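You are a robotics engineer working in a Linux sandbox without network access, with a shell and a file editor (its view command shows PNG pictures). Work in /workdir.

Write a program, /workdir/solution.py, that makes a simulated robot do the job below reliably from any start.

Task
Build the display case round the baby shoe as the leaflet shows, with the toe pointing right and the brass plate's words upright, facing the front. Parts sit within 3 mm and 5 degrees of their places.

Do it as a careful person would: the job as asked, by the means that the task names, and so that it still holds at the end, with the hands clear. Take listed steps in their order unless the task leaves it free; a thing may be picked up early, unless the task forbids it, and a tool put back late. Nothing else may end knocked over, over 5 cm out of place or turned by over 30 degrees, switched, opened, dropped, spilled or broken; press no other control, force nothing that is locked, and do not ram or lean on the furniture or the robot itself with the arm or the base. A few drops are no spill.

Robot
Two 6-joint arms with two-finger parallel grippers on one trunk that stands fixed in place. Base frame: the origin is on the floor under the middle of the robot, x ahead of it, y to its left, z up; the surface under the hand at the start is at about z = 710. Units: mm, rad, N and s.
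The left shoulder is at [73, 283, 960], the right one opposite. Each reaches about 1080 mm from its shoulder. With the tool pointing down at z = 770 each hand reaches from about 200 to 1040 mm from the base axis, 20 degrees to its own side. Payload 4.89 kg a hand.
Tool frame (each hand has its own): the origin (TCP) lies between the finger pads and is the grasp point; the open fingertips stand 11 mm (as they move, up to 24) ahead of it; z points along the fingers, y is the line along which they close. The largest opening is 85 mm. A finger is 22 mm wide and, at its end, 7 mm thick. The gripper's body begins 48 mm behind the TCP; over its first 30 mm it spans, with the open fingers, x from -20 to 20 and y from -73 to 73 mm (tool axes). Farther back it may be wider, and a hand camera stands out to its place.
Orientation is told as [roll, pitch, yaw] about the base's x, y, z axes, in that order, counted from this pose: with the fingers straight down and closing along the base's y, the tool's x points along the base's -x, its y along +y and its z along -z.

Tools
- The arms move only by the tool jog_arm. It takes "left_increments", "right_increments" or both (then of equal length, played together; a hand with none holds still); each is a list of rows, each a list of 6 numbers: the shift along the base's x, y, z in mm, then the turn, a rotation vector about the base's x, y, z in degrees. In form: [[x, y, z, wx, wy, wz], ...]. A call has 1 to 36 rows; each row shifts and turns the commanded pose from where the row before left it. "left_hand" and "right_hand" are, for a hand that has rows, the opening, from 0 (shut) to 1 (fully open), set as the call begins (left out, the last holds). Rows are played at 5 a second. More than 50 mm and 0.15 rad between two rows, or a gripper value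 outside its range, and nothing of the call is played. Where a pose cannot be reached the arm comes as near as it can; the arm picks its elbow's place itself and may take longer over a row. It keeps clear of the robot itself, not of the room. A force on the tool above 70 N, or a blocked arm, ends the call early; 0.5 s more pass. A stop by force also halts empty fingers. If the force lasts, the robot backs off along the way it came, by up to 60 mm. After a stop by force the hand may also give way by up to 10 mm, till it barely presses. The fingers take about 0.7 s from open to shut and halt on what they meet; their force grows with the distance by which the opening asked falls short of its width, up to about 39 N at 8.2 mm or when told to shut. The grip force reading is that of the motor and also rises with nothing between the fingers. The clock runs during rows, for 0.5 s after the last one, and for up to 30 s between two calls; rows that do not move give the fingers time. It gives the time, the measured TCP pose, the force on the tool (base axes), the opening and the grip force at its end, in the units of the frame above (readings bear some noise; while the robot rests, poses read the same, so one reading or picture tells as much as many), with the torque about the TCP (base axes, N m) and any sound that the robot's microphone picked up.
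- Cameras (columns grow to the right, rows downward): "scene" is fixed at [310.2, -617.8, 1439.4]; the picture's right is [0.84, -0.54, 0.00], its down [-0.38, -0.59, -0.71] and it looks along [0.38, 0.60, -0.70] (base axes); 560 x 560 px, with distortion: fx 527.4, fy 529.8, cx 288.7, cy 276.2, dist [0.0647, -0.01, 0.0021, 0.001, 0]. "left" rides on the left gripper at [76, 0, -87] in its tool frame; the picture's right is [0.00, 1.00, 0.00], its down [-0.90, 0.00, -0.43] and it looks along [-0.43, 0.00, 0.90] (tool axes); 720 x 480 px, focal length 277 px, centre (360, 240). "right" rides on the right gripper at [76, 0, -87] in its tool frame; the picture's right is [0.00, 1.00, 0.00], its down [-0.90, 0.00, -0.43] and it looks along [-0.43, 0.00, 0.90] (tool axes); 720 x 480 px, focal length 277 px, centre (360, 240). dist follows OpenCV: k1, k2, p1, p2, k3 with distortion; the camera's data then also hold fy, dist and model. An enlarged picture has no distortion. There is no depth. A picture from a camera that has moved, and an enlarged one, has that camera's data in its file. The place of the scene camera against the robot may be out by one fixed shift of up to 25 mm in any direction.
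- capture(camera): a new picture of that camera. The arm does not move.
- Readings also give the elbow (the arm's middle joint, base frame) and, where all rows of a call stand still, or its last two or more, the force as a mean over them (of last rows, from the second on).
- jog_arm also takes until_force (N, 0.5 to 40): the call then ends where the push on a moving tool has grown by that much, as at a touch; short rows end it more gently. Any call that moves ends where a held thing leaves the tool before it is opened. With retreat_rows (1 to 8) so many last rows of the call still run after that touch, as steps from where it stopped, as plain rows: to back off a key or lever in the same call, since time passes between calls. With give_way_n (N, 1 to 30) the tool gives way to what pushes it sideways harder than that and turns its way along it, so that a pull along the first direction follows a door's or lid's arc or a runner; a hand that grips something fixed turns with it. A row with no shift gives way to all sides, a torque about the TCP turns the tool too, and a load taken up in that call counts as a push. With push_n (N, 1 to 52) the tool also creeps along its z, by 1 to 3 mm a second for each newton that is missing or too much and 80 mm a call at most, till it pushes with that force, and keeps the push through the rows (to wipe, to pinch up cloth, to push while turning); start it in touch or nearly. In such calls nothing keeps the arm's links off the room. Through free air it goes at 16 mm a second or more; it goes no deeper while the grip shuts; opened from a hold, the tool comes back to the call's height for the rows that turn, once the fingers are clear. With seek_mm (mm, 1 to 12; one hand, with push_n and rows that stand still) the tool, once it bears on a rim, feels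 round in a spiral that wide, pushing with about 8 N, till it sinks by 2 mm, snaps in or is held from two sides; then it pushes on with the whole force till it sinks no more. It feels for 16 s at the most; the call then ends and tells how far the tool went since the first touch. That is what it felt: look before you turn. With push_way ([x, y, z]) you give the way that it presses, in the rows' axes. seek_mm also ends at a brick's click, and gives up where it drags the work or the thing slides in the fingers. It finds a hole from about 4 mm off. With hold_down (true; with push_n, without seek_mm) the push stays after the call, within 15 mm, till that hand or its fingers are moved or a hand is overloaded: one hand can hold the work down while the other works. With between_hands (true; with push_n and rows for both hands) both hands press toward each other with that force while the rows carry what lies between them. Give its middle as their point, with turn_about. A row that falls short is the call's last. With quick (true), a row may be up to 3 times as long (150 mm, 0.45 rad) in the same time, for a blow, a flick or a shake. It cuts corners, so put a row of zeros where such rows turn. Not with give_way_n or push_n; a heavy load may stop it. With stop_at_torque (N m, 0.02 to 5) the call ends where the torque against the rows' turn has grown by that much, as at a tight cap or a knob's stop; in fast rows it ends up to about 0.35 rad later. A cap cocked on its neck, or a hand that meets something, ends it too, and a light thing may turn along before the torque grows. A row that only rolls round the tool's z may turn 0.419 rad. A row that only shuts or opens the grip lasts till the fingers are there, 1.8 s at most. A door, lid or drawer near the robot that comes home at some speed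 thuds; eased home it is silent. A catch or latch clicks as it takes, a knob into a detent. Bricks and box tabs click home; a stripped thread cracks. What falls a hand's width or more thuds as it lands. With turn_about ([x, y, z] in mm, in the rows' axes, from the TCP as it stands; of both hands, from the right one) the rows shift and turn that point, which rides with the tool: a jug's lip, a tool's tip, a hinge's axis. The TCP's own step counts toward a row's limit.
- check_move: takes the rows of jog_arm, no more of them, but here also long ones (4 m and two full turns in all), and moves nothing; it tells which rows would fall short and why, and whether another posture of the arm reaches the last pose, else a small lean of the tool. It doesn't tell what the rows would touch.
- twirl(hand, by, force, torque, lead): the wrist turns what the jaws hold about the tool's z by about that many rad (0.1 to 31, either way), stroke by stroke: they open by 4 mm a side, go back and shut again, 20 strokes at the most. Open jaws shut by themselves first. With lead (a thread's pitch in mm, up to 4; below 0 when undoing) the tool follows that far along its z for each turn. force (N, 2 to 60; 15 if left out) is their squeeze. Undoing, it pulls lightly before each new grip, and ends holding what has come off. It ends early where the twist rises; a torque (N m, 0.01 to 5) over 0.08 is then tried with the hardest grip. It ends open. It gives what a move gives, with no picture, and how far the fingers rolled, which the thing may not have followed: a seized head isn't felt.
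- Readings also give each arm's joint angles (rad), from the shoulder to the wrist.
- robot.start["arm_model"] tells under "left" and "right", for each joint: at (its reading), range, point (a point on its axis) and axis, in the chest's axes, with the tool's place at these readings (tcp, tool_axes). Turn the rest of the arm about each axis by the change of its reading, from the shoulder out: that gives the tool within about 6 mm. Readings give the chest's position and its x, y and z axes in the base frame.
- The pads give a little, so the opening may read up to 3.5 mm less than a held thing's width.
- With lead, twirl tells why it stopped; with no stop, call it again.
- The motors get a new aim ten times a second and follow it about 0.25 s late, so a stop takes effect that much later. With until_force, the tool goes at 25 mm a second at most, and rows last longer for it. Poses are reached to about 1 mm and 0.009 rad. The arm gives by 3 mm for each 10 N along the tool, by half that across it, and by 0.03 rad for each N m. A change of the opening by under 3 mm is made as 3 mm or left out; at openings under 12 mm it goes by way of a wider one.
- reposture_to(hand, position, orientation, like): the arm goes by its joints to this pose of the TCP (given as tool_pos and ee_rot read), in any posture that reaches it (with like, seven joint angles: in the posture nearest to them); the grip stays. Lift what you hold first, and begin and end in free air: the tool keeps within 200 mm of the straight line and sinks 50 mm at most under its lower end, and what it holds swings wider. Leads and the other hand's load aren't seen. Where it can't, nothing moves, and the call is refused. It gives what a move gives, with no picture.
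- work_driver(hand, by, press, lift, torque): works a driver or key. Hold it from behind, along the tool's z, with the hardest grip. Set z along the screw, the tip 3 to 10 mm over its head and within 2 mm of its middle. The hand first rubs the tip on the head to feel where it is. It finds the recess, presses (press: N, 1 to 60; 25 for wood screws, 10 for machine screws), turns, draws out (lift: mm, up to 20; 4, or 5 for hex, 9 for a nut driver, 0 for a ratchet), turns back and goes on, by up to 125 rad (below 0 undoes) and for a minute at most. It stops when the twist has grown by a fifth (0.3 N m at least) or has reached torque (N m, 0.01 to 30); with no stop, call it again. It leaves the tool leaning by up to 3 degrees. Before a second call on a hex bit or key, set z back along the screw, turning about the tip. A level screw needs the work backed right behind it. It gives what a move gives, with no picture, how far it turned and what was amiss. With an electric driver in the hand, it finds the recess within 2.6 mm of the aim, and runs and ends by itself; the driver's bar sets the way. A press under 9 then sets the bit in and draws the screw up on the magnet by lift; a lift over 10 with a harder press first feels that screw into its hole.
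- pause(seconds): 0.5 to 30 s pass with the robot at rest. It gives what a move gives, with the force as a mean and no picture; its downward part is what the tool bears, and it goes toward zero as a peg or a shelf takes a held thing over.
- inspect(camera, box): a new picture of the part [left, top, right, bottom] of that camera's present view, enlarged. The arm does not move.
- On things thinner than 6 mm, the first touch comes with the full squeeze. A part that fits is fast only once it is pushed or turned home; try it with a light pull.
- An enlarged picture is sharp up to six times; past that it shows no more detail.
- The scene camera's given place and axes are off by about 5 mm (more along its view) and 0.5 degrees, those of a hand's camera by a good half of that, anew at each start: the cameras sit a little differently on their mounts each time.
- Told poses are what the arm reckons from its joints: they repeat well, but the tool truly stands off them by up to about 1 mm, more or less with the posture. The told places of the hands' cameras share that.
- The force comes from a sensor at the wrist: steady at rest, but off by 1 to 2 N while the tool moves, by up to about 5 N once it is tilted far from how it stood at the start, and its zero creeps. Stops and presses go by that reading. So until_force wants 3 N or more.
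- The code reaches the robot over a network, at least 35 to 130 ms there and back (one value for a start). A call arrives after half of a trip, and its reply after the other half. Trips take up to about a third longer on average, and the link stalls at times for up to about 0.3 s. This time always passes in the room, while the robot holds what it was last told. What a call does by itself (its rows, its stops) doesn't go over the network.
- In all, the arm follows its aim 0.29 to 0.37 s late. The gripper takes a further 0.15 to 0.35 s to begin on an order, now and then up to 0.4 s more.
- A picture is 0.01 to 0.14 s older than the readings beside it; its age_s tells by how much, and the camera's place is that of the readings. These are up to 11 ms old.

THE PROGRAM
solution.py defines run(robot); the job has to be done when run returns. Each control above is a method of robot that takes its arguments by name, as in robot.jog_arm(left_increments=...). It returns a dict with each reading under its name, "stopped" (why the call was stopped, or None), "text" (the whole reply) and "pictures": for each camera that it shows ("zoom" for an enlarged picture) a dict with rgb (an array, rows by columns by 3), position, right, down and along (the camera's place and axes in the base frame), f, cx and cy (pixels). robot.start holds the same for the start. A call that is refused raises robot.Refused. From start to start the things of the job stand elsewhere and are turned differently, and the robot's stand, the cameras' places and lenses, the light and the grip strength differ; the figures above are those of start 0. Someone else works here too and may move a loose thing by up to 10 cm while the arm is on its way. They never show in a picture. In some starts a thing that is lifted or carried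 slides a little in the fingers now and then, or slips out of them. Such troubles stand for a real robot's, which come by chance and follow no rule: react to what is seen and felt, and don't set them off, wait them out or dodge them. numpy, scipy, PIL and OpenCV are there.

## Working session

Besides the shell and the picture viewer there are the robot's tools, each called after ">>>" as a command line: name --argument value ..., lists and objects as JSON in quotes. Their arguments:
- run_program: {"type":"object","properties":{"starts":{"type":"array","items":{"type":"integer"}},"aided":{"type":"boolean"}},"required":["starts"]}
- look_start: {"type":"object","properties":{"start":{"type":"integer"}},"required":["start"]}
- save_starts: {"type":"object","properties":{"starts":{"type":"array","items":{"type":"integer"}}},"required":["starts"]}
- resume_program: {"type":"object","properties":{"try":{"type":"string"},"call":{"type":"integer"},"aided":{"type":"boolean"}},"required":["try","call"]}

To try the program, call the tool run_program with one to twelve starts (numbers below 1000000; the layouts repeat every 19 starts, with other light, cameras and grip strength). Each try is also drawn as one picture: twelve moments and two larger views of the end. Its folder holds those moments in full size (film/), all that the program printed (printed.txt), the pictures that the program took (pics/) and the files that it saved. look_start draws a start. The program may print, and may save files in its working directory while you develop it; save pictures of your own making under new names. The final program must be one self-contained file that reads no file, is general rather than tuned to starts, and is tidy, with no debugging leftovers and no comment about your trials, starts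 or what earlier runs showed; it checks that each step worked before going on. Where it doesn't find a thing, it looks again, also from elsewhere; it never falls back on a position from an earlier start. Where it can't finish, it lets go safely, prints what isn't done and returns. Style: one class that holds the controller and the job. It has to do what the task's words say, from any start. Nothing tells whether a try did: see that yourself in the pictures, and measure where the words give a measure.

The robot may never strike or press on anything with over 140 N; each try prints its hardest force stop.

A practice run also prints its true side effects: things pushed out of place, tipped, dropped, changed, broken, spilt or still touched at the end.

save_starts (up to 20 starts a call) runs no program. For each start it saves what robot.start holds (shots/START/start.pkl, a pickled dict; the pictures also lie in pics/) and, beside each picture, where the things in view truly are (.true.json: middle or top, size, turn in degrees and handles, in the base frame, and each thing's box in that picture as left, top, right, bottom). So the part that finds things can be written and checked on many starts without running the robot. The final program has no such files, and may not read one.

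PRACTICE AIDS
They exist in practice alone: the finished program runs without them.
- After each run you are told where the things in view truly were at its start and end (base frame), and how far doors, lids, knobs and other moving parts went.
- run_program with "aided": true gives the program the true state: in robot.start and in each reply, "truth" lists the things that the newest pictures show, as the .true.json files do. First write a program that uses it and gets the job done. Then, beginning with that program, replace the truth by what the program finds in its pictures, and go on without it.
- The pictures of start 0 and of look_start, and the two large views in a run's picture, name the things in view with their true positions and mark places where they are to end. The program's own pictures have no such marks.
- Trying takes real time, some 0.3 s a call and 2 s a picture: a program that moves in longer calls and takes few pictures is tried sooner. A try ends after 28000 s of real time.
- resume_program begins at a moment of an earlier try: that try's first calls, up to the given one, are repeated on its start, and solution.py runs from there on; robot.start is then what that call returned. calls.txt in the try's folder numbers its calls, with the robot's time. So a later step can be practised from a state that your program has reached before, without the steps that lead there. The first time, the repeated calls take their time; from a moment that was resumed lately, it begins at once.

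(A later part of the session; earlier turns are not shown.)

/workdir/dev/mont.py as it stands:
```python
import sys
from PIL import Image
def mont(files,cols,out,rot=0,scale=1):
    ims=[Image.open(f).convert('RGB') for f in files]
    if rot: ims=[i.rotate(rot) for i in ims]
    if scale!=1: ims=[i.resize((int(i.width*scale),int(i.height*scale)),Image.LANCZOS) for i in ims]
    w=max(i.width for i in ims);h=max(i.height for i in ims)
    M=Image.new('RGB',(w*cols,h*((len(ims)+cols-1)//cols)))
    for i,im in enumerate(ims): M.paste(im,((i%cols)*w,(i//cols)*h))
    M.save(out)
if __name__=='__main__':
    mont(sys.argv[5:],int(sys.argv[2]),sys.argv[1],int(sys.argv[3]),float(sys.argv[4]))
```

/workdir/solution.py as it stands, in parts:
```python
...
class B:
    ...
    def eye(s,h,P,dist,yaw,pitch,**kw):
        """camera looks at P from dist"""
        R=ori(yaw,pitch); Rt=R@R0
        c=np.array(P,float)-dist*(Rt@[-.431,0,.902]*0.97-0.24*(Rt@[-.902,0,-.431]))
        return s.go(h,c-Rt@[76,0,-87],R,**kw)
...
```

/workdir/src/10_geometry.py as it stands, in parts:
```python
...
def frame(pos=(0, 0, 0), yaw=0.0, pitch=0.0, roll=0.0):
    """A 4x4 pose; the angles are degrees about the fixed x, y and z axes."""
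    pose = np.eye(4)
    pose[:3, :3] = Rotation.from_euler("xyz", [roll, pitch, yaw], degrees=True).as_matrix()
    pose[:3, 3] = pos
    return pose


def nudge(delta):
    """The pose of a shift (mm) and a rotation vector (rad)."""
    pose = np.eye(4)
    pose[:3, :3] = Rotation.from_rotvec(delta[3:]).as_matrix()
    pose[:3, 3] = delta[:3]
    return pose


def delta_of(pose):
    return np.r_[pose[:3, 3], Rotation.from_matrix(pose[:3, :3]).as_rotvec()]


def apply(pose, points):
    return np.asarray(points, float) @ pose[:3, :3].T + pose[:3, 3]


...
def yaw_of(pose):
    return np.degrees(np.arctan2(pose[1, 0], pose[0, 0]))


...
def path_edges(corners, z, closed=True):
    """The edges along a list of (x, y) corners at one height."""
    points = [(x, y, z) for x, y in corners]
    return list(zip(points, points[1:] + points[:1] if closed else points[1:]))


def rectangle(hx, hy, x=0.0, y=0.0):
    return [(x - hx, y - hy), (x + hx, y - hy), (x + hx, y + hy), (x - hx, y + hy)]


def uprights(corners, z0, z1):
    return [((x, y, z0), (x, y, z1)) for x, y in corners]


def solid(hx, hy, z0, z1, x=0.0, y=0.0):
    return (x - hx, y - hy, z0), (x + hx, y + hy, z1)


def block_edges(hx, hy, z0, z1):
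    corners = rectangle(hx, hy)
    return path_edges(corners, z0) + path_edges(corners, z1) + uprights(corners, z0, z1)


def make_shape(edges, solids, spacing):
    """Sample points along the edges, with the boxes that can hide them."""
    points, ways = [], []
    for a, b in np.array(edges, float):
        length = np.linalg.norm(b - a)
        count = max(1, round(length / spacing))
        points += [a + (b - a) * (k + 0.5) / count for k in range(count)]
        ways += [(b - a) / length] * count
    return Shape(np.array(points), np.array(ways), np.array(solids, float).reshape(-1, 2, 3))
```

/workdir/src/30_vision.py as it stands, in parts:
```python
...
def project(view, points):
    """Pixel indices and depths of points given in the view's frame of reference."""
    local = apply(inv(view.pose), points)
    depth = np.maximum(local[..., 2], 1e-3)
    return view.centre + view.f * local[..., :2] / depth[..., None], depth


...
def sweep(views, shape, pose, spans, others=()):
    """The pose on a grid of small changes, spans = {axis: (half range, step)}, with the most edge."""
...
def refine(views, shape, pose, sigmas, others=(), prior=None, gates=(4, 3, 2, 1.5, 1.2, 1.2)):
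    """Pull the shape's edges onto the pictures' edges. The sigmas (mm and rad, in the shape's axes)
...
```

```bash
cd /workdir; cat > src/20_shapes.py <<'E'
# ---------------------------------------------------------------- the kit
# A part's frame has its origin in the middle of its underside, x from front to back and z up.
# The plinth's origin is the middle of the case, on top of the stone. Lengths are in mm.

BOARD_HEIGHT, PLINTH_HEIGHT, PAD_HEIGHT, POST_HEIGHT = 8.0, 24.0, 18.0, 100.0
SOCKET_X, SOCKET_Y, SLOT_X, PLINTH_FRONT = 50.0, 88.0, -78.0, -88.0


def plinth_shape():
    """The brass fittings: four sockets, the frame for the pad and the slot for the plate."""
    outer, mouth, inner, gap = 12.45, 10.53, 9.35, 2.8
    edges, solids = [], [solid(80, 112, -PLINTH_HEIGHT, 0, -8)]
    for sx, sy in rectangle(1, 1):
        def placed(corners):
            return [(sx * (SOCKET_X + x), sy * (SOCKET_Y + y)) for x, y in corners]
        for r, z in ((outer, 0), (outer, 9.9), (mouth, 9.9), (inner, 8.6), (inner, 0)):
            edges += path_edges(placed([(-r, gap), (-r, r), (r, r), (r, -r), (gap, -r)]), z, False)
            edges += path_edges(placed([(-r, -gap), (-r, -r), (-gap, -r)]), z, False)
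        for r, top in ((mouth, 9.9), (inner, 8.6)):
            for wall in (((r, -outer), (outer, outer)), ((-outer, r), (outer, outer)),
                         ((-outer, gap), (-r, outer)), ((-outer, -outer), (-r, -gap)),
                         ((gap, -outer), (outer, -r)), ((-outer, -outer), (-gap, -r))):
                ends = np.array(placed(wall))
                solids.append(((*ends.min(0), 0), (*ends.max(0), top)))
    for x, hx, hy, top in ((0, 32.78, 70.78, 4.9), (SLOT_X, 5.05, 38.75, 8.9)):
        for inset, z in ((0, 0), (0, top), (1.63, top), (3.12, top - 1.6), (3.12, 0)):
            edges += path_edges(rectangle(hx - inset, hy - inset, x), z)
        for wall, z in ((1.63, top), (3.12, top - 1.6)):
            for side in (-1, 1):
                solids += [solid(wall / 2, hy, 0, z, x + side * (hx - wall / 2)),
                           solid(hx, wall / 2, 0, z, x, side * (hy - wall / 2))]
    return make_shape(edges, solids, 3.0)


def post_shape():
    """A square post with a groove in each side; the grooves flare out at the top."""
    core, groove, mouth, crown, half, shoulder = 5.03, 1.83, 3.03, 8.03, 9.0, POST_HEIGHT - 2
    edges, solids = [], [solid(core, core, 0, POST_HEIGHT)]
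    for sx, sy in rectangle(1, 1):
        rib = [(sx * x, sy * y) for x, y in
               ((core, groove), (half, groove), (half, half), (groove, half), (groove, core))]
        top = [(sx * x, sy * y) for x, y in
               ((core, 0), (core, mouth), (crown, mouth), (crown, crown), (mouth, crown), (mouth, core), (0, core))]
        edges += path_edges(top, POST_HEIGHT, False) + path_edges(rib, shoulder, False) + path_edges(rib, 0, False)
        edges += uprights(rib[1:4], 0, shoulder)
        for low, high, z in ((groove, half, shoulder), (mouth, crown, POST_HEIGHT)):
            solids.append(solid((high - low) / 2, (high - low) / 2, 0, z, sx * (high + low) / 2, sy * (high + low) / 2))
    return make_shape(edges, solids, 4.0, 1.5)


def block_shape(hx, hy, height, spacing):
    return make_shape(block_edges(hx, hy, 0, height), [solid(hx, hy, 0, height)], spacing, 0.75)


def fingertip_lead(opening):
    """How far the fingertips stand ahead of the grasp point."""
    return np.sqrt(57.5 ** 2 - (opening / 2 - 5.7) ** 2) - 33.0


def hand_solids(opening):
    """Boxes round the gripper and its camera. The hand's frame has z toward the wrist and
    y along the jaws' travel; the camera is on its -x side."""
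    half, tip = opening / 2, -fingertip_lead(opening)
    solids = [solid(20, 38, 60, 90), solid(38, 38, 85, 240), solid(12, 18, 85, 135, 47), solid(20, 18, 90, 128, -86)]
    for depth, inner, outer, z0, z1 in ((11, half, half + 8, tip, tip + 20),
                                        (11.5, half, half + 14, tip + 20, tip + 40),
                                        (13.5, half, half + 31, tip + 40, tip + 62),
                                        (11, half + 15, max(68, half + 31), tip + 55, 95),
                                        (19.5, min(half, 7), half + 14, tip + 42, 85)):
        solids += [solid(depth, (outer - inner) / 2, z0, z1, 0, side * (outer + inner) / 2) for side in (-1, 1)]
    return np.array(solids, float)
E
python3 - <<'E'
import re
p='/workdir/src/10_geometry.py'; s=open(p).read()
s=s.replace('''def make_shape(edges, solids, spacing):
    """Sample points along the edges, with the boxes that can hide them."""''','''def make_shape(edges, solids, spacing, fine=None):
    """Sample points along the edges (short ones more finely), with the boxes that can hide them."""''')
s=s.replace("count = max(1, round(length / spacing))","count = max(1, round(length / (fine if fine and length < 8 else spacing)))")
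open(p,'w').write(s)
E
cat > src/40_base.py <<'E'
# ---------------------------------------------------------------- the job

class CaseBuilder:
    """Drives both arms and builds the case."""

    def __init__(self, robot):
        self.robot = robot
        self.reading = robot.start
        self.aim = {hand: self.read_pose(hand) for hand in SIDE}
        self.mounts = {hand: [] for hand in SIDE}
        self.lens_offset = {hand: np.eye(4) for hand in SIDE}
        self.lens = {hand: robot.start["pictures"][hand] for hand in SIDE}
        for hand in SIDE:
            self.note_camera(hand, self.lens[hand])

    # ------------------------------------------------------------ moving

    def read_pose(self, hand):
        roll, pitch, yaw = np.degrees(self.reading[f"{hand}_ee_rot"])
        return frame(self.reading[f"{hand}_tool_pos"], yaw, pitch, roll)

    def opening(self, hand):
        return self.reading[f"{hand}_grip_width"]

    def play(self, hand, rows, **options):
        """Plays rows in as many calls as they need; tells whether all of them ran."""
        for k in range(0, len(rows), 36):
            self.reading = self.robot.jog_arm(**{f"{hand}_increments": rows[k:k + 36]}, **options)
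            if self.reading["stopped"]:
                self.aim[hand][:3, 3] = self.reading[f"{hand}_tool_pos"]
                return False
        return True

    def move(self, hand, *goals, pace=40.0, opening=None, **options):
        """Moves through the goals at the pace (mm a row) and lets the arm settle."""
        rows, pose = [], self.aim[hand]
        for goal in goals:
            start, end = (np.r_[p[:3, 3], Rotation.from_matrix(p[:3, :3]).as_euler("xyz", degrees=True)[::-1]]
                          for p in (pose, goal))
            count = int(np.ceil(max(1, norm((end - start)[:3]) / pace, np.abs(end - start)[3:].sum() / 7.5)))
            for values in np.linspace(start, end, count + 1)[1:]:
                step = frame(values[:3], *values[3:])
                turn = Rotation.from_matrix(step[:3, :3] @ pose[:3, :3].T).as_rotvec(degrees=True)
                rows.append([*map(float, step[:3, 3] - pose[:3, 3]), *map(float, turn)])
                pose = step
        if opening is not None:
            options[f"{hand}_hand"] = float(np.clip(opening / FULL_OPENING, 0, 1))
        self.aim[hand] = pose.copy()
        return self.play(hand, rows + [[0.0] * 6] * 2, **options)

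    def set_jaws(self, hand, opening):
        self.play(hand, [[0.0] * 6] * 5, **{f"{hand}_hand": float(np.clip(opening / FULL_OPENING, 0, 1))})
        return self.opening(hand)

    def stretch(self, hand, pose):
        """The distance from shoulder to wrist that a pose of the hand calls for."""
        shoulder = np.add(self.robot.start["chest position"], self.robot.start["arm_model"][hand]["point"][0])
        wrist = apply(pose, [0, 0, WRIST_TO_TCP]) - shoulder
        heading = np.arctan2(wrist[1], wrist[0]) + SIDE[hand] * np.arcsin(min(1, WRIST_OFFSET / norm(wrist[:2])))
        sideways = np.array([-np.sin(heading), np.cos(heading), 0])
        link = np.cross(sideways, pose[:3, 2])
        return norm(wrist - WRIST_LINK * link / norm(link) + SIDE[hand] * WRIST_OFFSET * sideways)

    def in_reach(self, hand, pose):
        return self.stretch(hand, pose) <= ARM_STRETCH

    # ------------------------------------------------------------ looking

    def note_camera(self, hand, picture):
        """Gives the camera's told pose, and notes how it sits on the hand."""
        pose = frame(picture["position"])
        pose[:3, :3] = Rotation.from_matrix(np.stack([picture[k] for k in ("right", "down", "along")], 1)).as_matrix()
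        if len(self.mounts[hand]) < 8:
            self.mounts[hand].append(inv(self.read_pose(hand)) @ pose)
        return pose

    def mount(self, hand):
        """The camera's true pose in the hand's frame."""
        first = self.mounts[hand][0]
        return first @ nudge(np.mean([delta_of(inv(first) @ m) for m in self.mounts[hand]], 0)) @ self.lens_offset[hand]

    def hand_pose(self, hand, view):
        """The hand's pose by a picture's data, which are finer than the readings."""
        return view.pose @ inv(self.mount(hand))

    def look(self, hand, points=None, margin=12):
        """A picture from the hand's camera, enlarged on the points if any are given."""
        if points is None:
            picture = self.robot.capture(camera=hand)["pictures"][hand]
        else:
            lens = self.lens[hand]
            size = np.array(lens["rgb"].shape[1::-1])
            whole = View(None, self.read_pose(hand) @ self.mount(hand), lens["f"], np.array([lens["cx"], lens["cy"]]), ())
            pixels = np.clip(project(whole, points)[0], 0, size)
            low, high = pixels.min(0) - margin, pixels.max(0) + margin
            span = np.ceil(size / 3 * np.clip(((high - low) / size * 3).max(), 0.5, 3) / [3, 2]) * [3, 2]
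            span = np.minimum(span, size)
            corner = np.clip(np.rint((low + high - span) / 2), 0, size - span)
            picture = self.robot.inspect(camera=hand, box=[int(v) for v in (*corner, *(corner + span))])["pictures"]["zoom"]
        pose = self.note_camera(hand, picture) @ self.lens_offset[hand]
        image = cv2.GaussianBlur(picture["rgb"].astype(np.float32), (0, 0), 0.7)
        screens = [(pose @ inv(self.mount(hand)), np.delete(hand_solids(self.opening(hand)), 3, 0))]
        return View(image, pose, picture["f"], np.array([picture["cx"], picture["cy"]]) - 0.5, screens)

    def vantage(self, hand, point, distance, yaw=0.0, pitch=0.0):
        """A pose in reach that shows the point clear of the fingers, leaning the hand back if need be."""
        for lean in np.arange(0, 45, 3):
            pose = frame((0, 0, 0), yaw, pitch - lean)
            pose[:3, 3] = point - apply(pose @ self.mount(hand), distance * np.array([0, -0.26, 0.966]))
            if self.in_reach(hand, pose):
                break
        return pose
E
cat > src/00_head.py <<'E'
"""Builds the display case round the baby shoe."""
from collections import namedtuple

import cv2
import numpy as np
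from numpy.linalg import inv, norm
from scipy.ndimage import gaussian_filter1d, uniform_filter1d
from scipy.optimize import least_squares
from scipy.spatial.transform import Rotation

SIDE = {"left": 1, "right": -1}
FULL_OPENING = 85.0
ARM_STRETCH, WRIST_OFFSET, WRIST_LINK, WRIST_TO_TCP = 805.0, 127.0, 100.0, 242.0
TABLE_HEIGHT = 710.0

Shape = namedtuple("Shape", "points ways solids")
View = namedtuple("View", "image pose f centre screens")
Fit = namedtuple("Fit", "pose support count")

E
sed -i 's/np.linalg.norm/norm/g' src/10_geometry.py src/30_vision.py
cat > dev/collect.py <<'E'

import pickle
from PIL import Image
def run(robot):
    b=CaseBuilder(robot); T={}
    def note(r):
        tt=r['truth']; tt=tt['things'] if isinstance(tt,dict) else tt
        for t in tt: T[t['name']]=frame([*t['centre'][:2],t['foot_top_z'][0]],t['yaw']+90)
    def save(v,name,h):
        Image.fromarray(np.clip(v.image+.5,0,255).astype(np.uint8)).save(name+'.png'); pickle.dump((v.pose,v.f,v.centre,v.screens),open(name+'.pkl','wb'))
    note(robot.start)
    for h in SIDE:
        b.move(h,frame([620,SIDE[h]*200,1080],0,-12),opening=85); save(b.look(h),'survey_'+h,h); note(robot.capture(camera=h))
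    b.move('left',frame([400,520,1000]))
    sh=plinth_shape(); h='right'; W=T['stone plinth']@frame([8,0,24]); obs=[]
    for k,(yaw,pit,d) in enumerate([(0,-25,300),(0,0,290),(45,0,300),(90,0,290),(80,-25,300)]):
        b.move(h,b.vantage(h,apply(W,[-10,0,0]),d,yaw,pit)); v=b.look(h,apply(W,sh.points))
        f=refine([v],sh,sweep([v],sh,W,{0:(9,.7),1:(9,.7),2:(6,1.5),5:(.02,.007)}),np.array([5,5,5,.02,.02,.02])); obs.append((v.pose,f.pose)); print(f[1:],end=' ')
    r=least_squares(lambda x:np.concatenate([delta_of(inv(frame(x[6:9],x[9]))@C@nudge(x[:6])@inv(C)@P)*[1,1,1,300,300,300] for C,P in obs]),np.r_[np.zeros(6),W[:3,3],yaw_of(W)])
    print('\n',np.round(r.x,3),np.round(np.abs(r.fun).max(),2),np.round(W[:3,3],1)); b.lens_offset[h]=nudge(r.x[:6])
    c=(T['case lid'][:3,3]+T['brass plate'][:3,3])/2+[0,30,0]
    b.move(h,b.vantage(h,c,430,0,0)); save(b.look(h,c+np.array([[x,y,0] for x in(-200,200) for y in(-200,200)])),'lidboard',h)
    box=np.array([[x,y,z] for x in(-30,30) for y in(-62,62) for z in (0,50)])
    S=T['baby shoe']
    for k,(yaw,pit) in enumerate([(0,10),(0,-25),(90,-15),(-70,-10)]):
        b.move(h,b.vantage(h,apply(S,[0,0,20]),270,yaw,pit)); save(b.look(h,apply(S,box)),f'shoe{k}',h)
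    L=T['case lid']
    for k,(yaw,pit) in enumerate([(0,-30),(70,-20)]):
        b.move(h,b.vantage(h,apply(L,[0,0,10]),290,yaw,pit)); save(b.look(h,apply(L,box*[2.2,1.7,.7])),f'lid{k}',h)
    b.move(h,frame([400,-520,1000])); h='left'; c=T['pane board'][:3,3]+[0,0,50]
    b.move(h,b.vantage(h,c,420,0,0)); save(b.look(h,c+np.array([[x,y,0] for x in(-190,190) for y in(-190,190)])),'paneboard',h)
E
cat src/[0-4]*.py dev/collect.py > solution.py; python3 -c "import solution"
```

```text
(no output)
```

>>> run_program --starts '[1,3,6,8]' --aided true

```text
start 1: the program ran to its end; ended at 58 s after 34 calls; force stops 0; side effects: none; picture: runs/008_start1/film.png
truly, at the start (base frame, mm): stone plinth middle [906.0, 45.0, 727.0], turned -94.0 degrees; felt pad middle [717.0, 284.0, 727.0], turned -84.0 degrees; baby shoe middle [789.0, -157.0, 743.0], turned 26.0 degrees; corner post middle [774.0, 416.0, 768.0], turned -84.0 degrees; corner post middle [780.0, 356.0, 768.0], turned -84.0 degrees; corner post middle [786.0, 297.0, 768.0], turned -84.0 degrees; corner post middle [793.0, 237.0, 768.0], turned -84.0 degrees; back panel middle [945.0, 364.0, 767.0], turned -84.0 degrees; long pane middle [896.0, 359.0, 767.0], turned -84.0 degrees; short pane middle [842.0, 393.0, 767.0], turned -84.0 degrees; short pane middle [854.0, 274.0, 767.0], turned -84.0 degrees; case lid middle [940.0, -225.0, 741.0], turned -85.0 degrees; brass plate middle [752.0, -311.0, 734.0], turned -85.0 degrees; pane board middle [823.0, 331.0, 722.0], turned -84.0 degrees; black tin lid middle [890.0, 535.0, 727.0], turned -71.0 degrees; black polish tin middle [890.0, 535.0, 719.0], turned -71.0 degrees
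truly, at the end (base frame, mm): stone plinth middle [906.0, 45.0, 727.0], turned -94.0 degrees; felt pad middle [717.0, 284.0, 727.0], turned -84.0 degrees; baby shoe middle [789.0, -157.0, 743.0], turned 26.0 degrees; corner post middle [774.0, 416.0, 768.0], turned -84.0 degrees; corner post middle [780.0, 356.0, 768.0], turned -84.0 degrees; corner post middle [786.0, 297.0, 768.0], turned -84.0 degrees; corner post middle [793.0, 237.0, 768.0], turned -84.0 degrees; back panel middle [945.0, 364.0, 767.0], turned -84.0 degrees; long pane middle [896.0, 359.0, 767.0], turned -84.0 degrees; short pane middle [842.0, 393.0, 767.0], turned -84.0 degrees; short pane middle [854.0, 274.0, 767.0], turned -84.0 degrees; case lid middle [940.0, -225.0, 741.0], turned -85.0 degrees; brass plate middle [752.0, -311.0, 734.0], turned -85.0 degrees; pane board middle [823.0, 331.0, 722.0], turned -84.0 degrees; black tin lid middle [890.0, 535.0, 727.0], turned -71.0 degrees; black polish tin middle [890.0, 535.0, 719.0], turned -71.0 degrees
truly, parts that move: right desk drawer slides from 0 (shut) to 260 (open) mm: 0 at the start, 0 to 0 on the way, 0 at the end
(np.float64(0.9457295373665481), 1124) (np.float64(0.9460176991150443), 1130) (np.float64(0.9496466431095406), 1132) (np.float64(0.9250669045495094), 1121) (np.float64(0.9101423487544484), 1124) 
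 [ 3.03900e+00 -9.17000e-01  7.88000e-01 -0.00000e+00 -3.00000e-03
  7.00000e-03  9.14011e+02  4.48450e+01  7.34078e+02 -4.28000e+00] 0.65 [914.   44.4 734. ]

start 3: the program crashed; ended at 0 s after 0 calls; force stops 0; side effects: none; picture: runs/008_start3/film.png
truly, at the start (base frame, mm): stone plinth middle [828.0, -59.0, 727.0], turned -92.0 degrees; felt pad middle [703.0, 191.0, 727.0], turned -92.0 degrees; baby shoe middle [701.0, -241.0, 743.0], turned -161.0 degrees; corner post middle [778.0, 313.0, 768.0], turned -92.0 degrees; corner post middle [776.0, 254.0, 768.0], turned -92.0 degrees; corner post middle [773.0, 194.0, 768.0], turned -92.0 degrees; corner post middle [771.0, 134.0, 768.0], turned -92.0 degrees; back panel middle [940.0, 237.0, 767.0], turned -92.0 degrees; long pane middle [890.0, 239.0, 767.0], turned -92.0 degrees; short pane middle [842.0, 281.0, 767.0], turned -92.0 degrees; short pane middle [837.0, 161.0, 767.0], turned -92.0 degrees; case lid middle [855.0, -336.0, 741.0], turned -94.0 degrees; brass plate middle [656.0, -393.0, 734.0], turned -94.0 degrees; case lid board middle [775.0, -331.0, 722.0], turned -94.0 degrees; pane board middle [815.0, 222.0, 722.0], turned -92.0 degrees; right desk drawer middle [737.0, -225.0, 615.0], slid to 0.0 (shut 0.0, open 260.0)
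truly, at the end (base frame, mm): stone plinth middle [828.0, -59.0, 727.0], turned -92.0 degrees; felt pad middle [703.0, 191.0, 727.0], turned -92.0 degrees; baby shoe middle [701.0, -241.0, 743.0], turned -161.0 degrees; corner post middle [778.0, 313.0, 768.0], turned -92.0 degrees; corner post middle [776.0, 254.0, 768.0], turned -92.0 degrees; corner post middle [773.0, 194.0, 768.0], turned -92.0 degrees; corner post middle [771.0, 134.0, 768.0], turned -92.0 degrees; back panel middle [940.0, 237.0, 767.0], turned -92.0 degrees; long pane middle [890.0, 239.0, 767.0], turned -92.0 degrees; short pane middle [842.0, 281.0, 767.0], turned -92.0 degrees; short pane middle [837.0, 161.0, 767.0], turned -92.0 degrees; case lid middle [855.0, -336.0, 741.0], turned -94.0 degrees; brass plate middle [656.0, -393.0, 734.0], turned -94.0 degrees; case lid board middle [775.0, -331.0, 722.0], turned -94.0 degrees; pane board middle [815.0, 222.0, 722.0], turned -92.0 degrees; right desk drawer middle [737.0, -225.0, 615.0], slid to 0.0 (shut 0.0, open 260.0)
truly, parts that move: right desk drawer slides from 0 (shut) to 260 (open) mm: 0 at the start, 0 to 0 on the way, 0 at the end
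Traceback (most recent call last):
  File "solution.py", line 396, in run
    note(robot.start)
    ~~~~^^^^^^^^^^^^^
  File "solution.py", line 393, in note
    for t in tt: T[t['name']]=frame([*t['centre'][:2],t['foot_top_z'][0]],t['yaw']+90)
                                                      ~^^^^^^^^^^^^^^
KeyError: 'foot_top_z'

start 6: the program crashed; ended at 2 s after 3 calls; force stops 0; side effects: none; picture: runs/008_start6/film.png
truly, at the start (base frame, mm): stone plinth middle [735.0, -106.0, 727.0], turned -89.0 degrees; felt pad middle [597.0, 138.0, 727.0], turned -89.0 degrees; baby shoe middle [653.0, -327.0, 743.0], turned -50.0 degrees; corner post middle [665.0, 264.0, 768.0], turned -89.0 degrees; corner post middle [666.0, 204.0, 768.0], turned -89.0 degrees; corner post middle [667.0, 144.0, 768.0], turned -89.0 degrees; corner post middle [668.0, 84.0, 768.0], turned -89.0 degrees; back panel middle [831.0, 196.0, 767.0], turned -89.0 degrees; long pane middle [781.0, 195.0, 767.0], turned -89.0 degrees; short pane middle [731.0, 234.0, 767.0], turned -89.0 degrees; short pane middle [732.0, 114.0, 767.0], turned -89.0 degrees; case lid middle [789.0, -392.0, 741.0], turned -89.0 degrees; brass plate middle [596.0, -465.0, 734.0], turned -89.0 degrees; case lid board middle [709.0, -393.0, 722.0], turned -89.0 degrees; black tin lid middle [792.0, 362.0, 727.0], turned -92.0 degrees; black polish tin middle [792.0, 362.0, 719.0], turned -92.0 degrees
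truly, at the end (base frame, mm): stone plinth middle [735.0, -106.0, 727.0], turned -89.0 degrees; felt pad middle [597.0, 138.0, 727.0], turned -89.0 degrees; baby shoe middle [653.0, -327.0, 743.0], turned -50.0 degrees; corner post middle [665.0, 264.0, 768.0], turned -89.0 degrees; corner post middle [666.0, 204.0, 768.0], turned -89.0 degrees; corner post middle [667.0, 144.0, 768.0], turned -89.0 degrees; corner post middle [668.0, 84.0, 768.0], turned -89.0 degrees; back panel middle [831.0, 196.0, 767.0], turned -89.0 degrees; long pane middle [781.0, 195.0, 767.0], turned -89.0 degrees; short pane middle [731.0, 234.0, 767.0], turned -89.0 degrees; short pane middle [732.0, 114.0, 767.0], turned -89.0 degrees; case lid middle [789.0, -392.0, 741.0], turned -89.0 degrees; brass plate middle [596.0, -465.0, 734.0], turned -89.0 degrees; case lid board middle [709.0, -393.0, 722.0], turned -89.0 degrees; pane board middle [707.0, 174.0, 722.0], turned -89.0 degrees; right desk drawer middle [654.0, -277.0, 615.0], slid to 0.0 (shut 0.0, open 260.0)
truly, parts that move: right desk drawer slides from 0 (shut) to 260 (open) mm: 0 at the start, 0 to 0 on the way, 0 at the end
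Traceback (most recent call last):
  File "solution.py", line 398, in run
    b.move(h,frame([620,SIDE[h]*200,1080],0,-12),opening=85); save(b.look(h),'survey_'+h,h); note(robot.capture(camera=h))
                                                                                             ~~~~^^^^^^^^^^^^^^^^^^^^^^^^^
  File "solution.py", line 393, in note
    for t in tt: T[t['name']]=frame([*t['centre'][:2],t['foot_top_z'][0]],t['yaw']+90)
                                                      ~^^^^^^^^^^^^^^
KeyError: 'foot_top_z'

start 8: the program crashed; ended at 0 s after 0 calls; force stops 0; side effects: none; picture: runs/008_start8/film.png
truly, at the start (base frame, mm): stone plinth middle [820.0, -233.0, 727.0], turned -108.0 degrees; felt pad middle [690.0, 46.0, 727.0], turned -97.0 degrees; baby shoe middle [663.0, -397.0, 743.0], turned 166.0 degrees; corner post middle [774.0, 162.0, 768.0], turned -97.0 degrees; corner post middle [767.0, 102.0, 768.0], turned -97.0 degrees; corner post middle [760.0, 43.0, 768.0], turned -97.0 degrees; corner post middle [753.0, -17.0, 768.0], turned -97.0 degrees; back panel middle [930.0, 73.0, 767.0], turned -97.0 degrees; long pane middle [880.0, 79.0, 767.0], turned -97.0 degrees; short pane middle [835.0, 124.0, 767.0], turned -97.0 degrees; short pane middle [821.0, 5.0, 767.0], turned -97.0 degrees; case lid middle [817.0, -498.0, 741.0], turned -97.0 degrees; brass plate middle [615.0, -545.0, 734.0], turned -97.0 degrees; pane board middle [803.0, 68.0, 722.0], turned -97.0 degrees; case lid board middle [738.0, -488.0, 722.0], turned -97.0 degrees; left desk drawer middle [751.0, 124.0, 615.0], slid to 0.0 (shut 0.0, open 260.0)
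truly, at the end (base frame, mm): stone plinth middle [820.0, -233.0, 727.0], turned -108.0 degrees; felt pad middle [690.0, 46.0, 727.0], turned -97.0 degrees; baby shoe middle [663.0, -397.0, 743.0], turned 166.0 degrees; corner post middle [774.0, 162.0, 768.0], turned -97.0 degrees; corner post middle [767.0, 102.0, 768.0], turned -97.0 degrees; corner post middle [760.0, 43.0, 768.0], turned -97.0 degrees; corner post middle [753.0, -17.0, 768.0], turned -97.0 degrees; back panel middle [930.0, 73.0, 767.0], turned -97.0 degrees; long pane middle [880.0, 79.0, 767.0], turned -97.0 degrees; short pane middle [835.0, 124.0, 767.0], turned -97.0 degrees; short pane middle [821.0, 5.0, 767.0], turned -97.0 degrees; case lid middle [817.0, -498.0, 741.0], turned -97.0 degrees; brass plate middle [615.0, -545.0, 734.0], turned -97.0 degrees; pane board middle [803.0, 68.0, 722.0], turned -97.0 degrees; case lid board middle [738.0, -488.0, 722.0], turned -97.0 degrees; left desk drawer middle [751.0, 124.0, 615.0], slid to 0.0 (shut 0.0, open 260.0)
truly, parts that move: left desk drawer slides from 0 (shut) to 260 (open) mm: 0 at the start, 0 to 0 on the way, 0 at the end
Traceback (most recent call last):
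  File "solution.py", line 396, in run
    note(robot.start)
    ~~~~^^^^^^^^^^^^^
  File "solution.py", line 393, in note
    for t in tt: T[t['name']]=frame([*t['centre'][:2],t['foot_top_z'][0]],t['yaw']+90)
                                                      ~^^^^^^^^^^^^^^
KeyError: 'foot_top_z'
```

```bash
cd /workdir; sed -i "s/for t in tt: T\[t\['name'\]\]=frame(\[\*t\['centre'\]\[:2\],t\['foot_top_z'\]\[0\]\],t\['yaw'\]+90)/for t in tt:\n            if 'foot_top_z' in t: T[t['name']]=frame([*t['centre'][:2],t['foot_top_z'][0]],t['yaw']+90)/; s/^def run(robot):/np.set_printoptions(suppress=True,linewidth=200)\ndef run(robot):/" dev/collect.py; cat src/[0-4]*.py dev/collect.py > solution.py; python3 -c "import solution"; grep -n "foot_top" solution.py
```

```text
395:            if 'foot_top_z' in t: T[t['name']]=frame([*t['centre'][:2],t['foot_top_z'][0]],t['yaw']+90)
```

>>> run_program --starts '[3,6,8,12]' --aided true

```text
start 3: the program ran to its end; ended at 56 s after 34 calls; force stops 0; side effects: none; picture: runs/009_start3/film.png
truly, at the start (base frame, mm): stone plinth middle [828.0, -59.0, 727.0], turned -92.0 degrees; felt pad middle [703.0, 191.0, 727.0], turned -92.0 degrees; baby shoe middle [701.0, -241.0, 743.0], turned -161.0 degrees; corner post middle [778.0, 313.0, 768.0], turned -92.0 degrees; corner post middle [776.0, 254.0, 768.0], turned -92.0 degrees; corner post middle [773.0, 194.0, 768.0], turned -92.0 degrees; corner post middle [771.0, 134.0, 768.0], turned -92.0 degrees; back panel middle [940.0, 237.0, 767.0], turned -92.0 degrees; long pane middle [890.0, 239.0, 767.0], turned -92.0 degrees; short pane middle [842.0, 281.0, 767.0], turned -92.0 degrees; short pane middle [837.0, 161.0, 767.0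], turned -92.0 degrees; case lid middle [855.0, -336.0, 741.0], turned -94.0 degrees; brass plate middle [656.0, -393.0, 734.0], turned -94.0 degrees; case lid board middle [775.0, -331.0, 722.0], turned -94.0 degrees; pane board middle [815.0, 222.0, 722.0], turned -92.0 degrees; right desk drawer middle [737.0, -225.0, 615.0], slid to 0.0 (shut 0.0, open 260.0)
truly, at the end (base frame, mm): stone plinth middle [828.0, -59.0, 727.0], turned -92.0 degrees; felt pad middle [703.0, 191.0, 727.0], turned -92.0 degrees; baby shoe middle [701.0, -241.0, 743.0], turned -161.0 degrees; corner post middle [778.0, 313.0, 768.0], turned -92.0 degrees; corner post middle [776.0, 254.0, 768.0], turned -92.0 degrees; corner post middle [773.0, 194.0, 768.0], turned -92.0 degrees; corner post middle [771.0, 134.0, 768.0], turned -92.0 degrees; back panel middle [940.0, 237.0, 767.0], turned -92.0 degrees; long pane middle [890.0, 239.0, 767.0], turned -92.0 degrees; short pane middle [842.0, 281.0, 767.0], turned -92.0 degrees; short pane middle [837.0, 161.0, 767.0], turned -92.0 degrees; case lid middle [855.0, -336.0, 741.0], turned -94.0 degrees; brass plate middle [656.0, -393.0, 734.0], turned -94.0 degrees; pane board middle [815.0, 222.0, 722.0], turned -92.0 degrees; black tin lid middle [902.0, 410.0, 727.0], turned -106.0 degrees; black polish tin middle [902.0, 410.0, 719.0], turned -106.0 degrees
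truly, parts that move: right desk drawer slides from 0 (shut) to 260 (open) mm: 0 at the start, 0 to 0 on the way, 0 at the end
(np.float64(0.949288256227758), 1124) (np.float64(0.9964539007092199), 1128) (np.float64(0.9214474845542807), 1133) (np.float64(0.9595782073813708), 1138) (np.float64(0.9306666666666666), 1125) 
 [  1.791   0.56    2.628  -0.004  -0.005  -0.005 834.654 -59.388 733.433  -2.516] 0.91 [836.  -59.3 734. ]

start 6: the program ran to its end; ended at 55 s after 34 calls; force stops 0; side effects: none; picture: runs/009_start6/film.png
truly, at the start (base frame, mm): stone plinth middle [735.0, -106.0, 727.0], turned -89.0 degrees; felt pad middle [597.0, 138.0, 727.0], turned -89.0 degrees; baby shoe middle [653.0, -327.0, 743.0], turned -50.0 degrees; corner post middle [665.0, 264.0, 768.0], turned -89.0 degrees; corner post middle [666.0, 204.0, 768.0], turned -89.0 degrees; corner post middle [667.0, 144.0, 768.0], turned -89.0 degrees; corner post middle [668.0, 84.0, 768.0], turned -89.0 degrees; back panel middle [831.0, 196.0, 767.0], turned -89.0 degrees; long pane middle [781.0, 195.0, 767.0], turned -89.0 degrees; short pane middle [731.0, 234.0, 767.0], turned -89.0 degrees; short pane middle [732.0, 114.0, 767.0], turned -89.0 degrees; case lid middle [789.0, -392.0, 741.0], turned -89.0 degrees; brass plate middle [596.0, -465.0, 734.0], turned -89.0 degrees; case lid board middle [709.0, -393.0, 722.0], turned -89.0 degrees; black tin lid middle [792.0, 362.0, 727.0], turned -92.0 degrees; black polish tin middle [792.0, 362.0, 719.0], turned -92.0 degrees
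truly, at the end (base frame, mm): stone plinth middle [735.0, -106.0, 727.0], turned -89.0 degrees; felt pad middle [597.0, 138.0, 727.0], turned -89.0 degrees; baby shoe middle [653.0, -327.0, 743.0], turned -50.0 degrees; corner post middle [665.0, 264.0, 768.0], turned -89.0 degrees; corner post middle [666.0, 204.0, 768.0], turned -89.0 degrees; corner post middle [667.0, 144.0, 768.0], turned -89.0 degrees; corner post middle [668.0, 84.0, 768.0], turned -89.0 degrees; back panel middle [831.0, 196.0, 767.0], turned -89.0 degrees; long pane middle [781.0, 195.0, 767.0], turned -89.0 degrees; short pane middle [731.0, 234.0, 767.0], turned -89.0 degrees; short pane middle [732.0, 114.0, 767.0], turned -89.0 degrees; case lid middle [789.0, -392.0, 741.0], turned -89.0 degrees; brass plate middle [596.0, -465.0, 734.0], turned -89.0 degrees; pane board middle [707.0, 174.0, 722.0], turned -89.0 degrees; black tin lid middle [792.0, 362.0, 727.0], turned -92.0 degrees; black polish tin middle [792.0, 362.0, 719.0], turned -92.0 degrees
truly, parts that move: right desk drawer slides from 0 (shut) to 260 (open) mm: 0 at the start, 0 to 0 on the way, 0 at the end
(np.float64(0.9466192170818505), 1124) (np.float64(0.9708994708994709), 1134) (np.float64(0.8667255075022066), 1133) (np.float64(0.8980667838312829), 1138) (np.float64(0.8980322003577818), 1118) 
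 [   1.275   -2.09    -5.586   -0.001   -0.003    0.     743.3   -105.131  733.166    0.723] 0.86 [ 743.  -105.9  734. ]

start 8: the program ran to its end; ended at 59 s after 34 calls; force stops 0; side effects: none; picture: runs/009_start8/film.png
truly, at the start (base frame, mm): stone plinth middle [820.0, -233.0, 727.0], turned -108.0 degrees; felt pad middle [690.0, 46.0, 727.0], turned -97.0 degrees; baby shoe middle [663.0, -397.0, 743.0], turned 166.0 degrees; corner post middle [774.0, 162.0, 768.0], turned -97.0 degrees; corner post middle [767.0, 102.0, 768.0], turned -97.0 degrees; corner post middle [760.0, 43.0, 768.0], turned -97.0 degrees; corner post middle [753.0, -17.0, 768.0], turned -97.0 degrees; back panel middle [930.0, 73.0, 767.0], turned -97.0 degrees; long pane middle [880.0, 79.0, 767.0], turned -97.0 degrees; short pane middle [835.0, 124.0, 767.0], turned -97.0 degrees; short pane middle [821.0, 5.0, 767.0], turned -97.0 degrees; case lid middle [817.0, -498.0, 741.0], turned -97.0 degrees; brass plate middle [615.0, -545.0, 734.0], turned -97.0 degrees; pane board middle [803.0, 68.0, 722.0], turned -97.0 degrees; case lid board middle [738.0, -488.0, 722.0], turned -97.0 degrees; left desk drawer middle [751.0, 124.0, 615.0], slid to 0.0 (shut 0.0, open 260.0)
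truly, at the end (base frame, mm): stone plinth middle [820.0, -233.0, 727.0], turned -108.0 degrees; felt pad middle [690.0, 46.0, 727.0], turned -97.0 degrees; baby shoe middle [663.0, -397.0, 743.0], turned 166.0 degrees; corner post middle [774.0, 162.0, 768.0], turned -97.0 degrees; corner post middle [767.0, 102.0, 768.0], turned -97.0 degrees; corner post middle [760.0, 43.0, 768.0], turned -97.0 degrees; corner post middle [753.0, -17.0, 768.0], turned -97.0 degrees; back panel middle [930.0, 73.0, 767.0], turned -97.0 degrees; long pane middle [880.0, 79.0, 767.0], turned -97.0 degrees; short pane middle [835.0, 124.0, 767.0], turned -97.0 degrees; short pane middle [821.0, 5.0, 767.0], turned -97.0 degrees; case lid middle [817.0, -498.0, 741.0], turned -97.0 degrees; brass plate middle [615.0, -545.0, 734.0], turned -97.0 degrees; pane board middle [803.0, 68.0, 722.0], turned -97.0 degrees; black tin lid middle [898.0, 254.0, 727.0], turned -98.0 degrees; black polish tin middle [898.0, 254.0, 719.0], turned -98.0 degrees
truly, parts that move: left desk drawer slides from 0 (shut) to 260 (open) mm: 0 at the start, 0 to 0 on the way, 0 at the end; right desk drawer slides from 0 (shut) to 260 (open) mm: 0 at the start, 0 to 0 on the way, 0 at the end
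(np.float64(0.9131975199291408), 1129) (np.float64(0.935626102292769), 1134) (np.float64(0.8699472759226714), 1138) (np.float64(0.8258575197889182), 1137) (np.float64(0.9109528049866429), 1123) 
 [  -1.155    0.143   -1.663   -0.002    0.005   -0.002  827.842 -235.048  734.796  -17.442] 0.82 [ 827.6 -235.5  734. ]

start 12: the program ran to its end; ended at 58 s after 34 calls; force stops 0; side effects: none; picture: runs/009_start12/film.png
truly, at the start (base frame, mm): stone plinth middle [891.0, -45.0, 727.0], turned -94.0 degrees; felt pad middle [775.0, 209.0, 727.0], turned -94.0 degrees; baby shoe middle [775.0, -228.0, 743.0], turned -21.0 degrees; corner post middle [853.0, 329.0, 768.0], turned -94.0 degrees; corner post middle [849.0, 269.0, 768.0], turned -94.0 degrees; corner post middle [845.0, 209.0, 768.0], turned -94.0 degrees; corner post middle [840.0, 149.0, 768.0], turned -94.0 degrees; back panel middle [1013.0, 247.0, 767.0], turned -94.0 degrees; long pane middle [963.0, 251.0, 767.0], turned -94.0 degrees; short pane middle [916.0, 294.0, 767.0], turned -94.0 degrees; short pane middle [907.0, 174.0, 767.0], turned -94.0 degrees; case lid middle [917.0, -309.0, 741.0], turned -92.0 degrees; brass plate middle [720.0, -374.0, 734.0], turned -92.0 degrees; case lid board middle [837.0, -307.0, 722.0], turned -92.0 degrees; pane board middle [887.0, 236.0, 722.0], turned -94.0 degrees; left desk drawer middle [832.0, 290.0, 615.0], slid to 0.0 (shut 0.0, open 260.0)
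truly, at the end (base frame, mm): stone plinth middle [891.0, -45.0, 727.0], turned -94.0 degrees; felt pad middle [775.0, 209.0, 727.0], turned -94.0 degrees; baby shoe middle [775.0, -228.0, 743.0], turned -21.0 degrees; corner post middle [853.0, 329.0, 768.0], turned -94.0 degrees; corner post middle [849.0, 269.0, 768.0], turned -94.0 degrees; corner post middle [845.0, 209.0, 768.0], turned -94.0 degrees; corner post middle [840.0, 149.0, 768.0], turned -94.0 degrees; back panel middle [1013.0, 247.0, 767.0], turned -94.0 degrees; long pane middle [963.0, 251.0, 767.0], turned -94.0 degrees; short pane middle [916.0, 294.0, 767.0], turned -94.0 degrees; short pane middle [907.0, 174.0, 767.0], turned -94.0 degrees; case lid middle [917.0, -309.0, 741.0], turned -92.0 degrees; brass plate middle [720.0, -374.0, 734.0], turned -92.0 degrees; pane board middle [887.0, 236.0, 722.0], turned -94.0 degrees; black tin lid middle [970.0, 418.0, 727.0], turned -76.0 degrees; black polish tin middle [970.0, 418.0, 719.0], turned -76.0 degrees
truly, parts that move: left desk drawer slides from 0 (shut) to 260 (open) mm: 0 at the start, 0 to 0 on the way, 0 at the end; right desk drawer slides from 0 (shut) to 260 (open) mm: 0 at the start, 0 to 0 on the way, 0 at the end
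(np.float64(0.9572953736654805), 1124) (np.float64(0.9328621908127208), 1132) (np.float64(0.8971880492091389), 1138) (np.float64(0.9110915492957746), 1136) (np.float64(0.8975957257346393), 1123) 
 [  1.439   0.349   0.446   0.     -0.008  -0.005 899.055 -45.779 734.186  -4.35 ] 0.52 [899.  -45.6 734. ]
```

```bash
cd /workdir; R=runs/009_start; python3 dev/mont.py dev/a.png 3 0 0.8 ${R}6/{survey_left,survey_right,paneboard,shoe0,shoe2,lid0}.png ${R}12/{survey_left,lidboard,shoe0}.png
```

```text
(no output)
```

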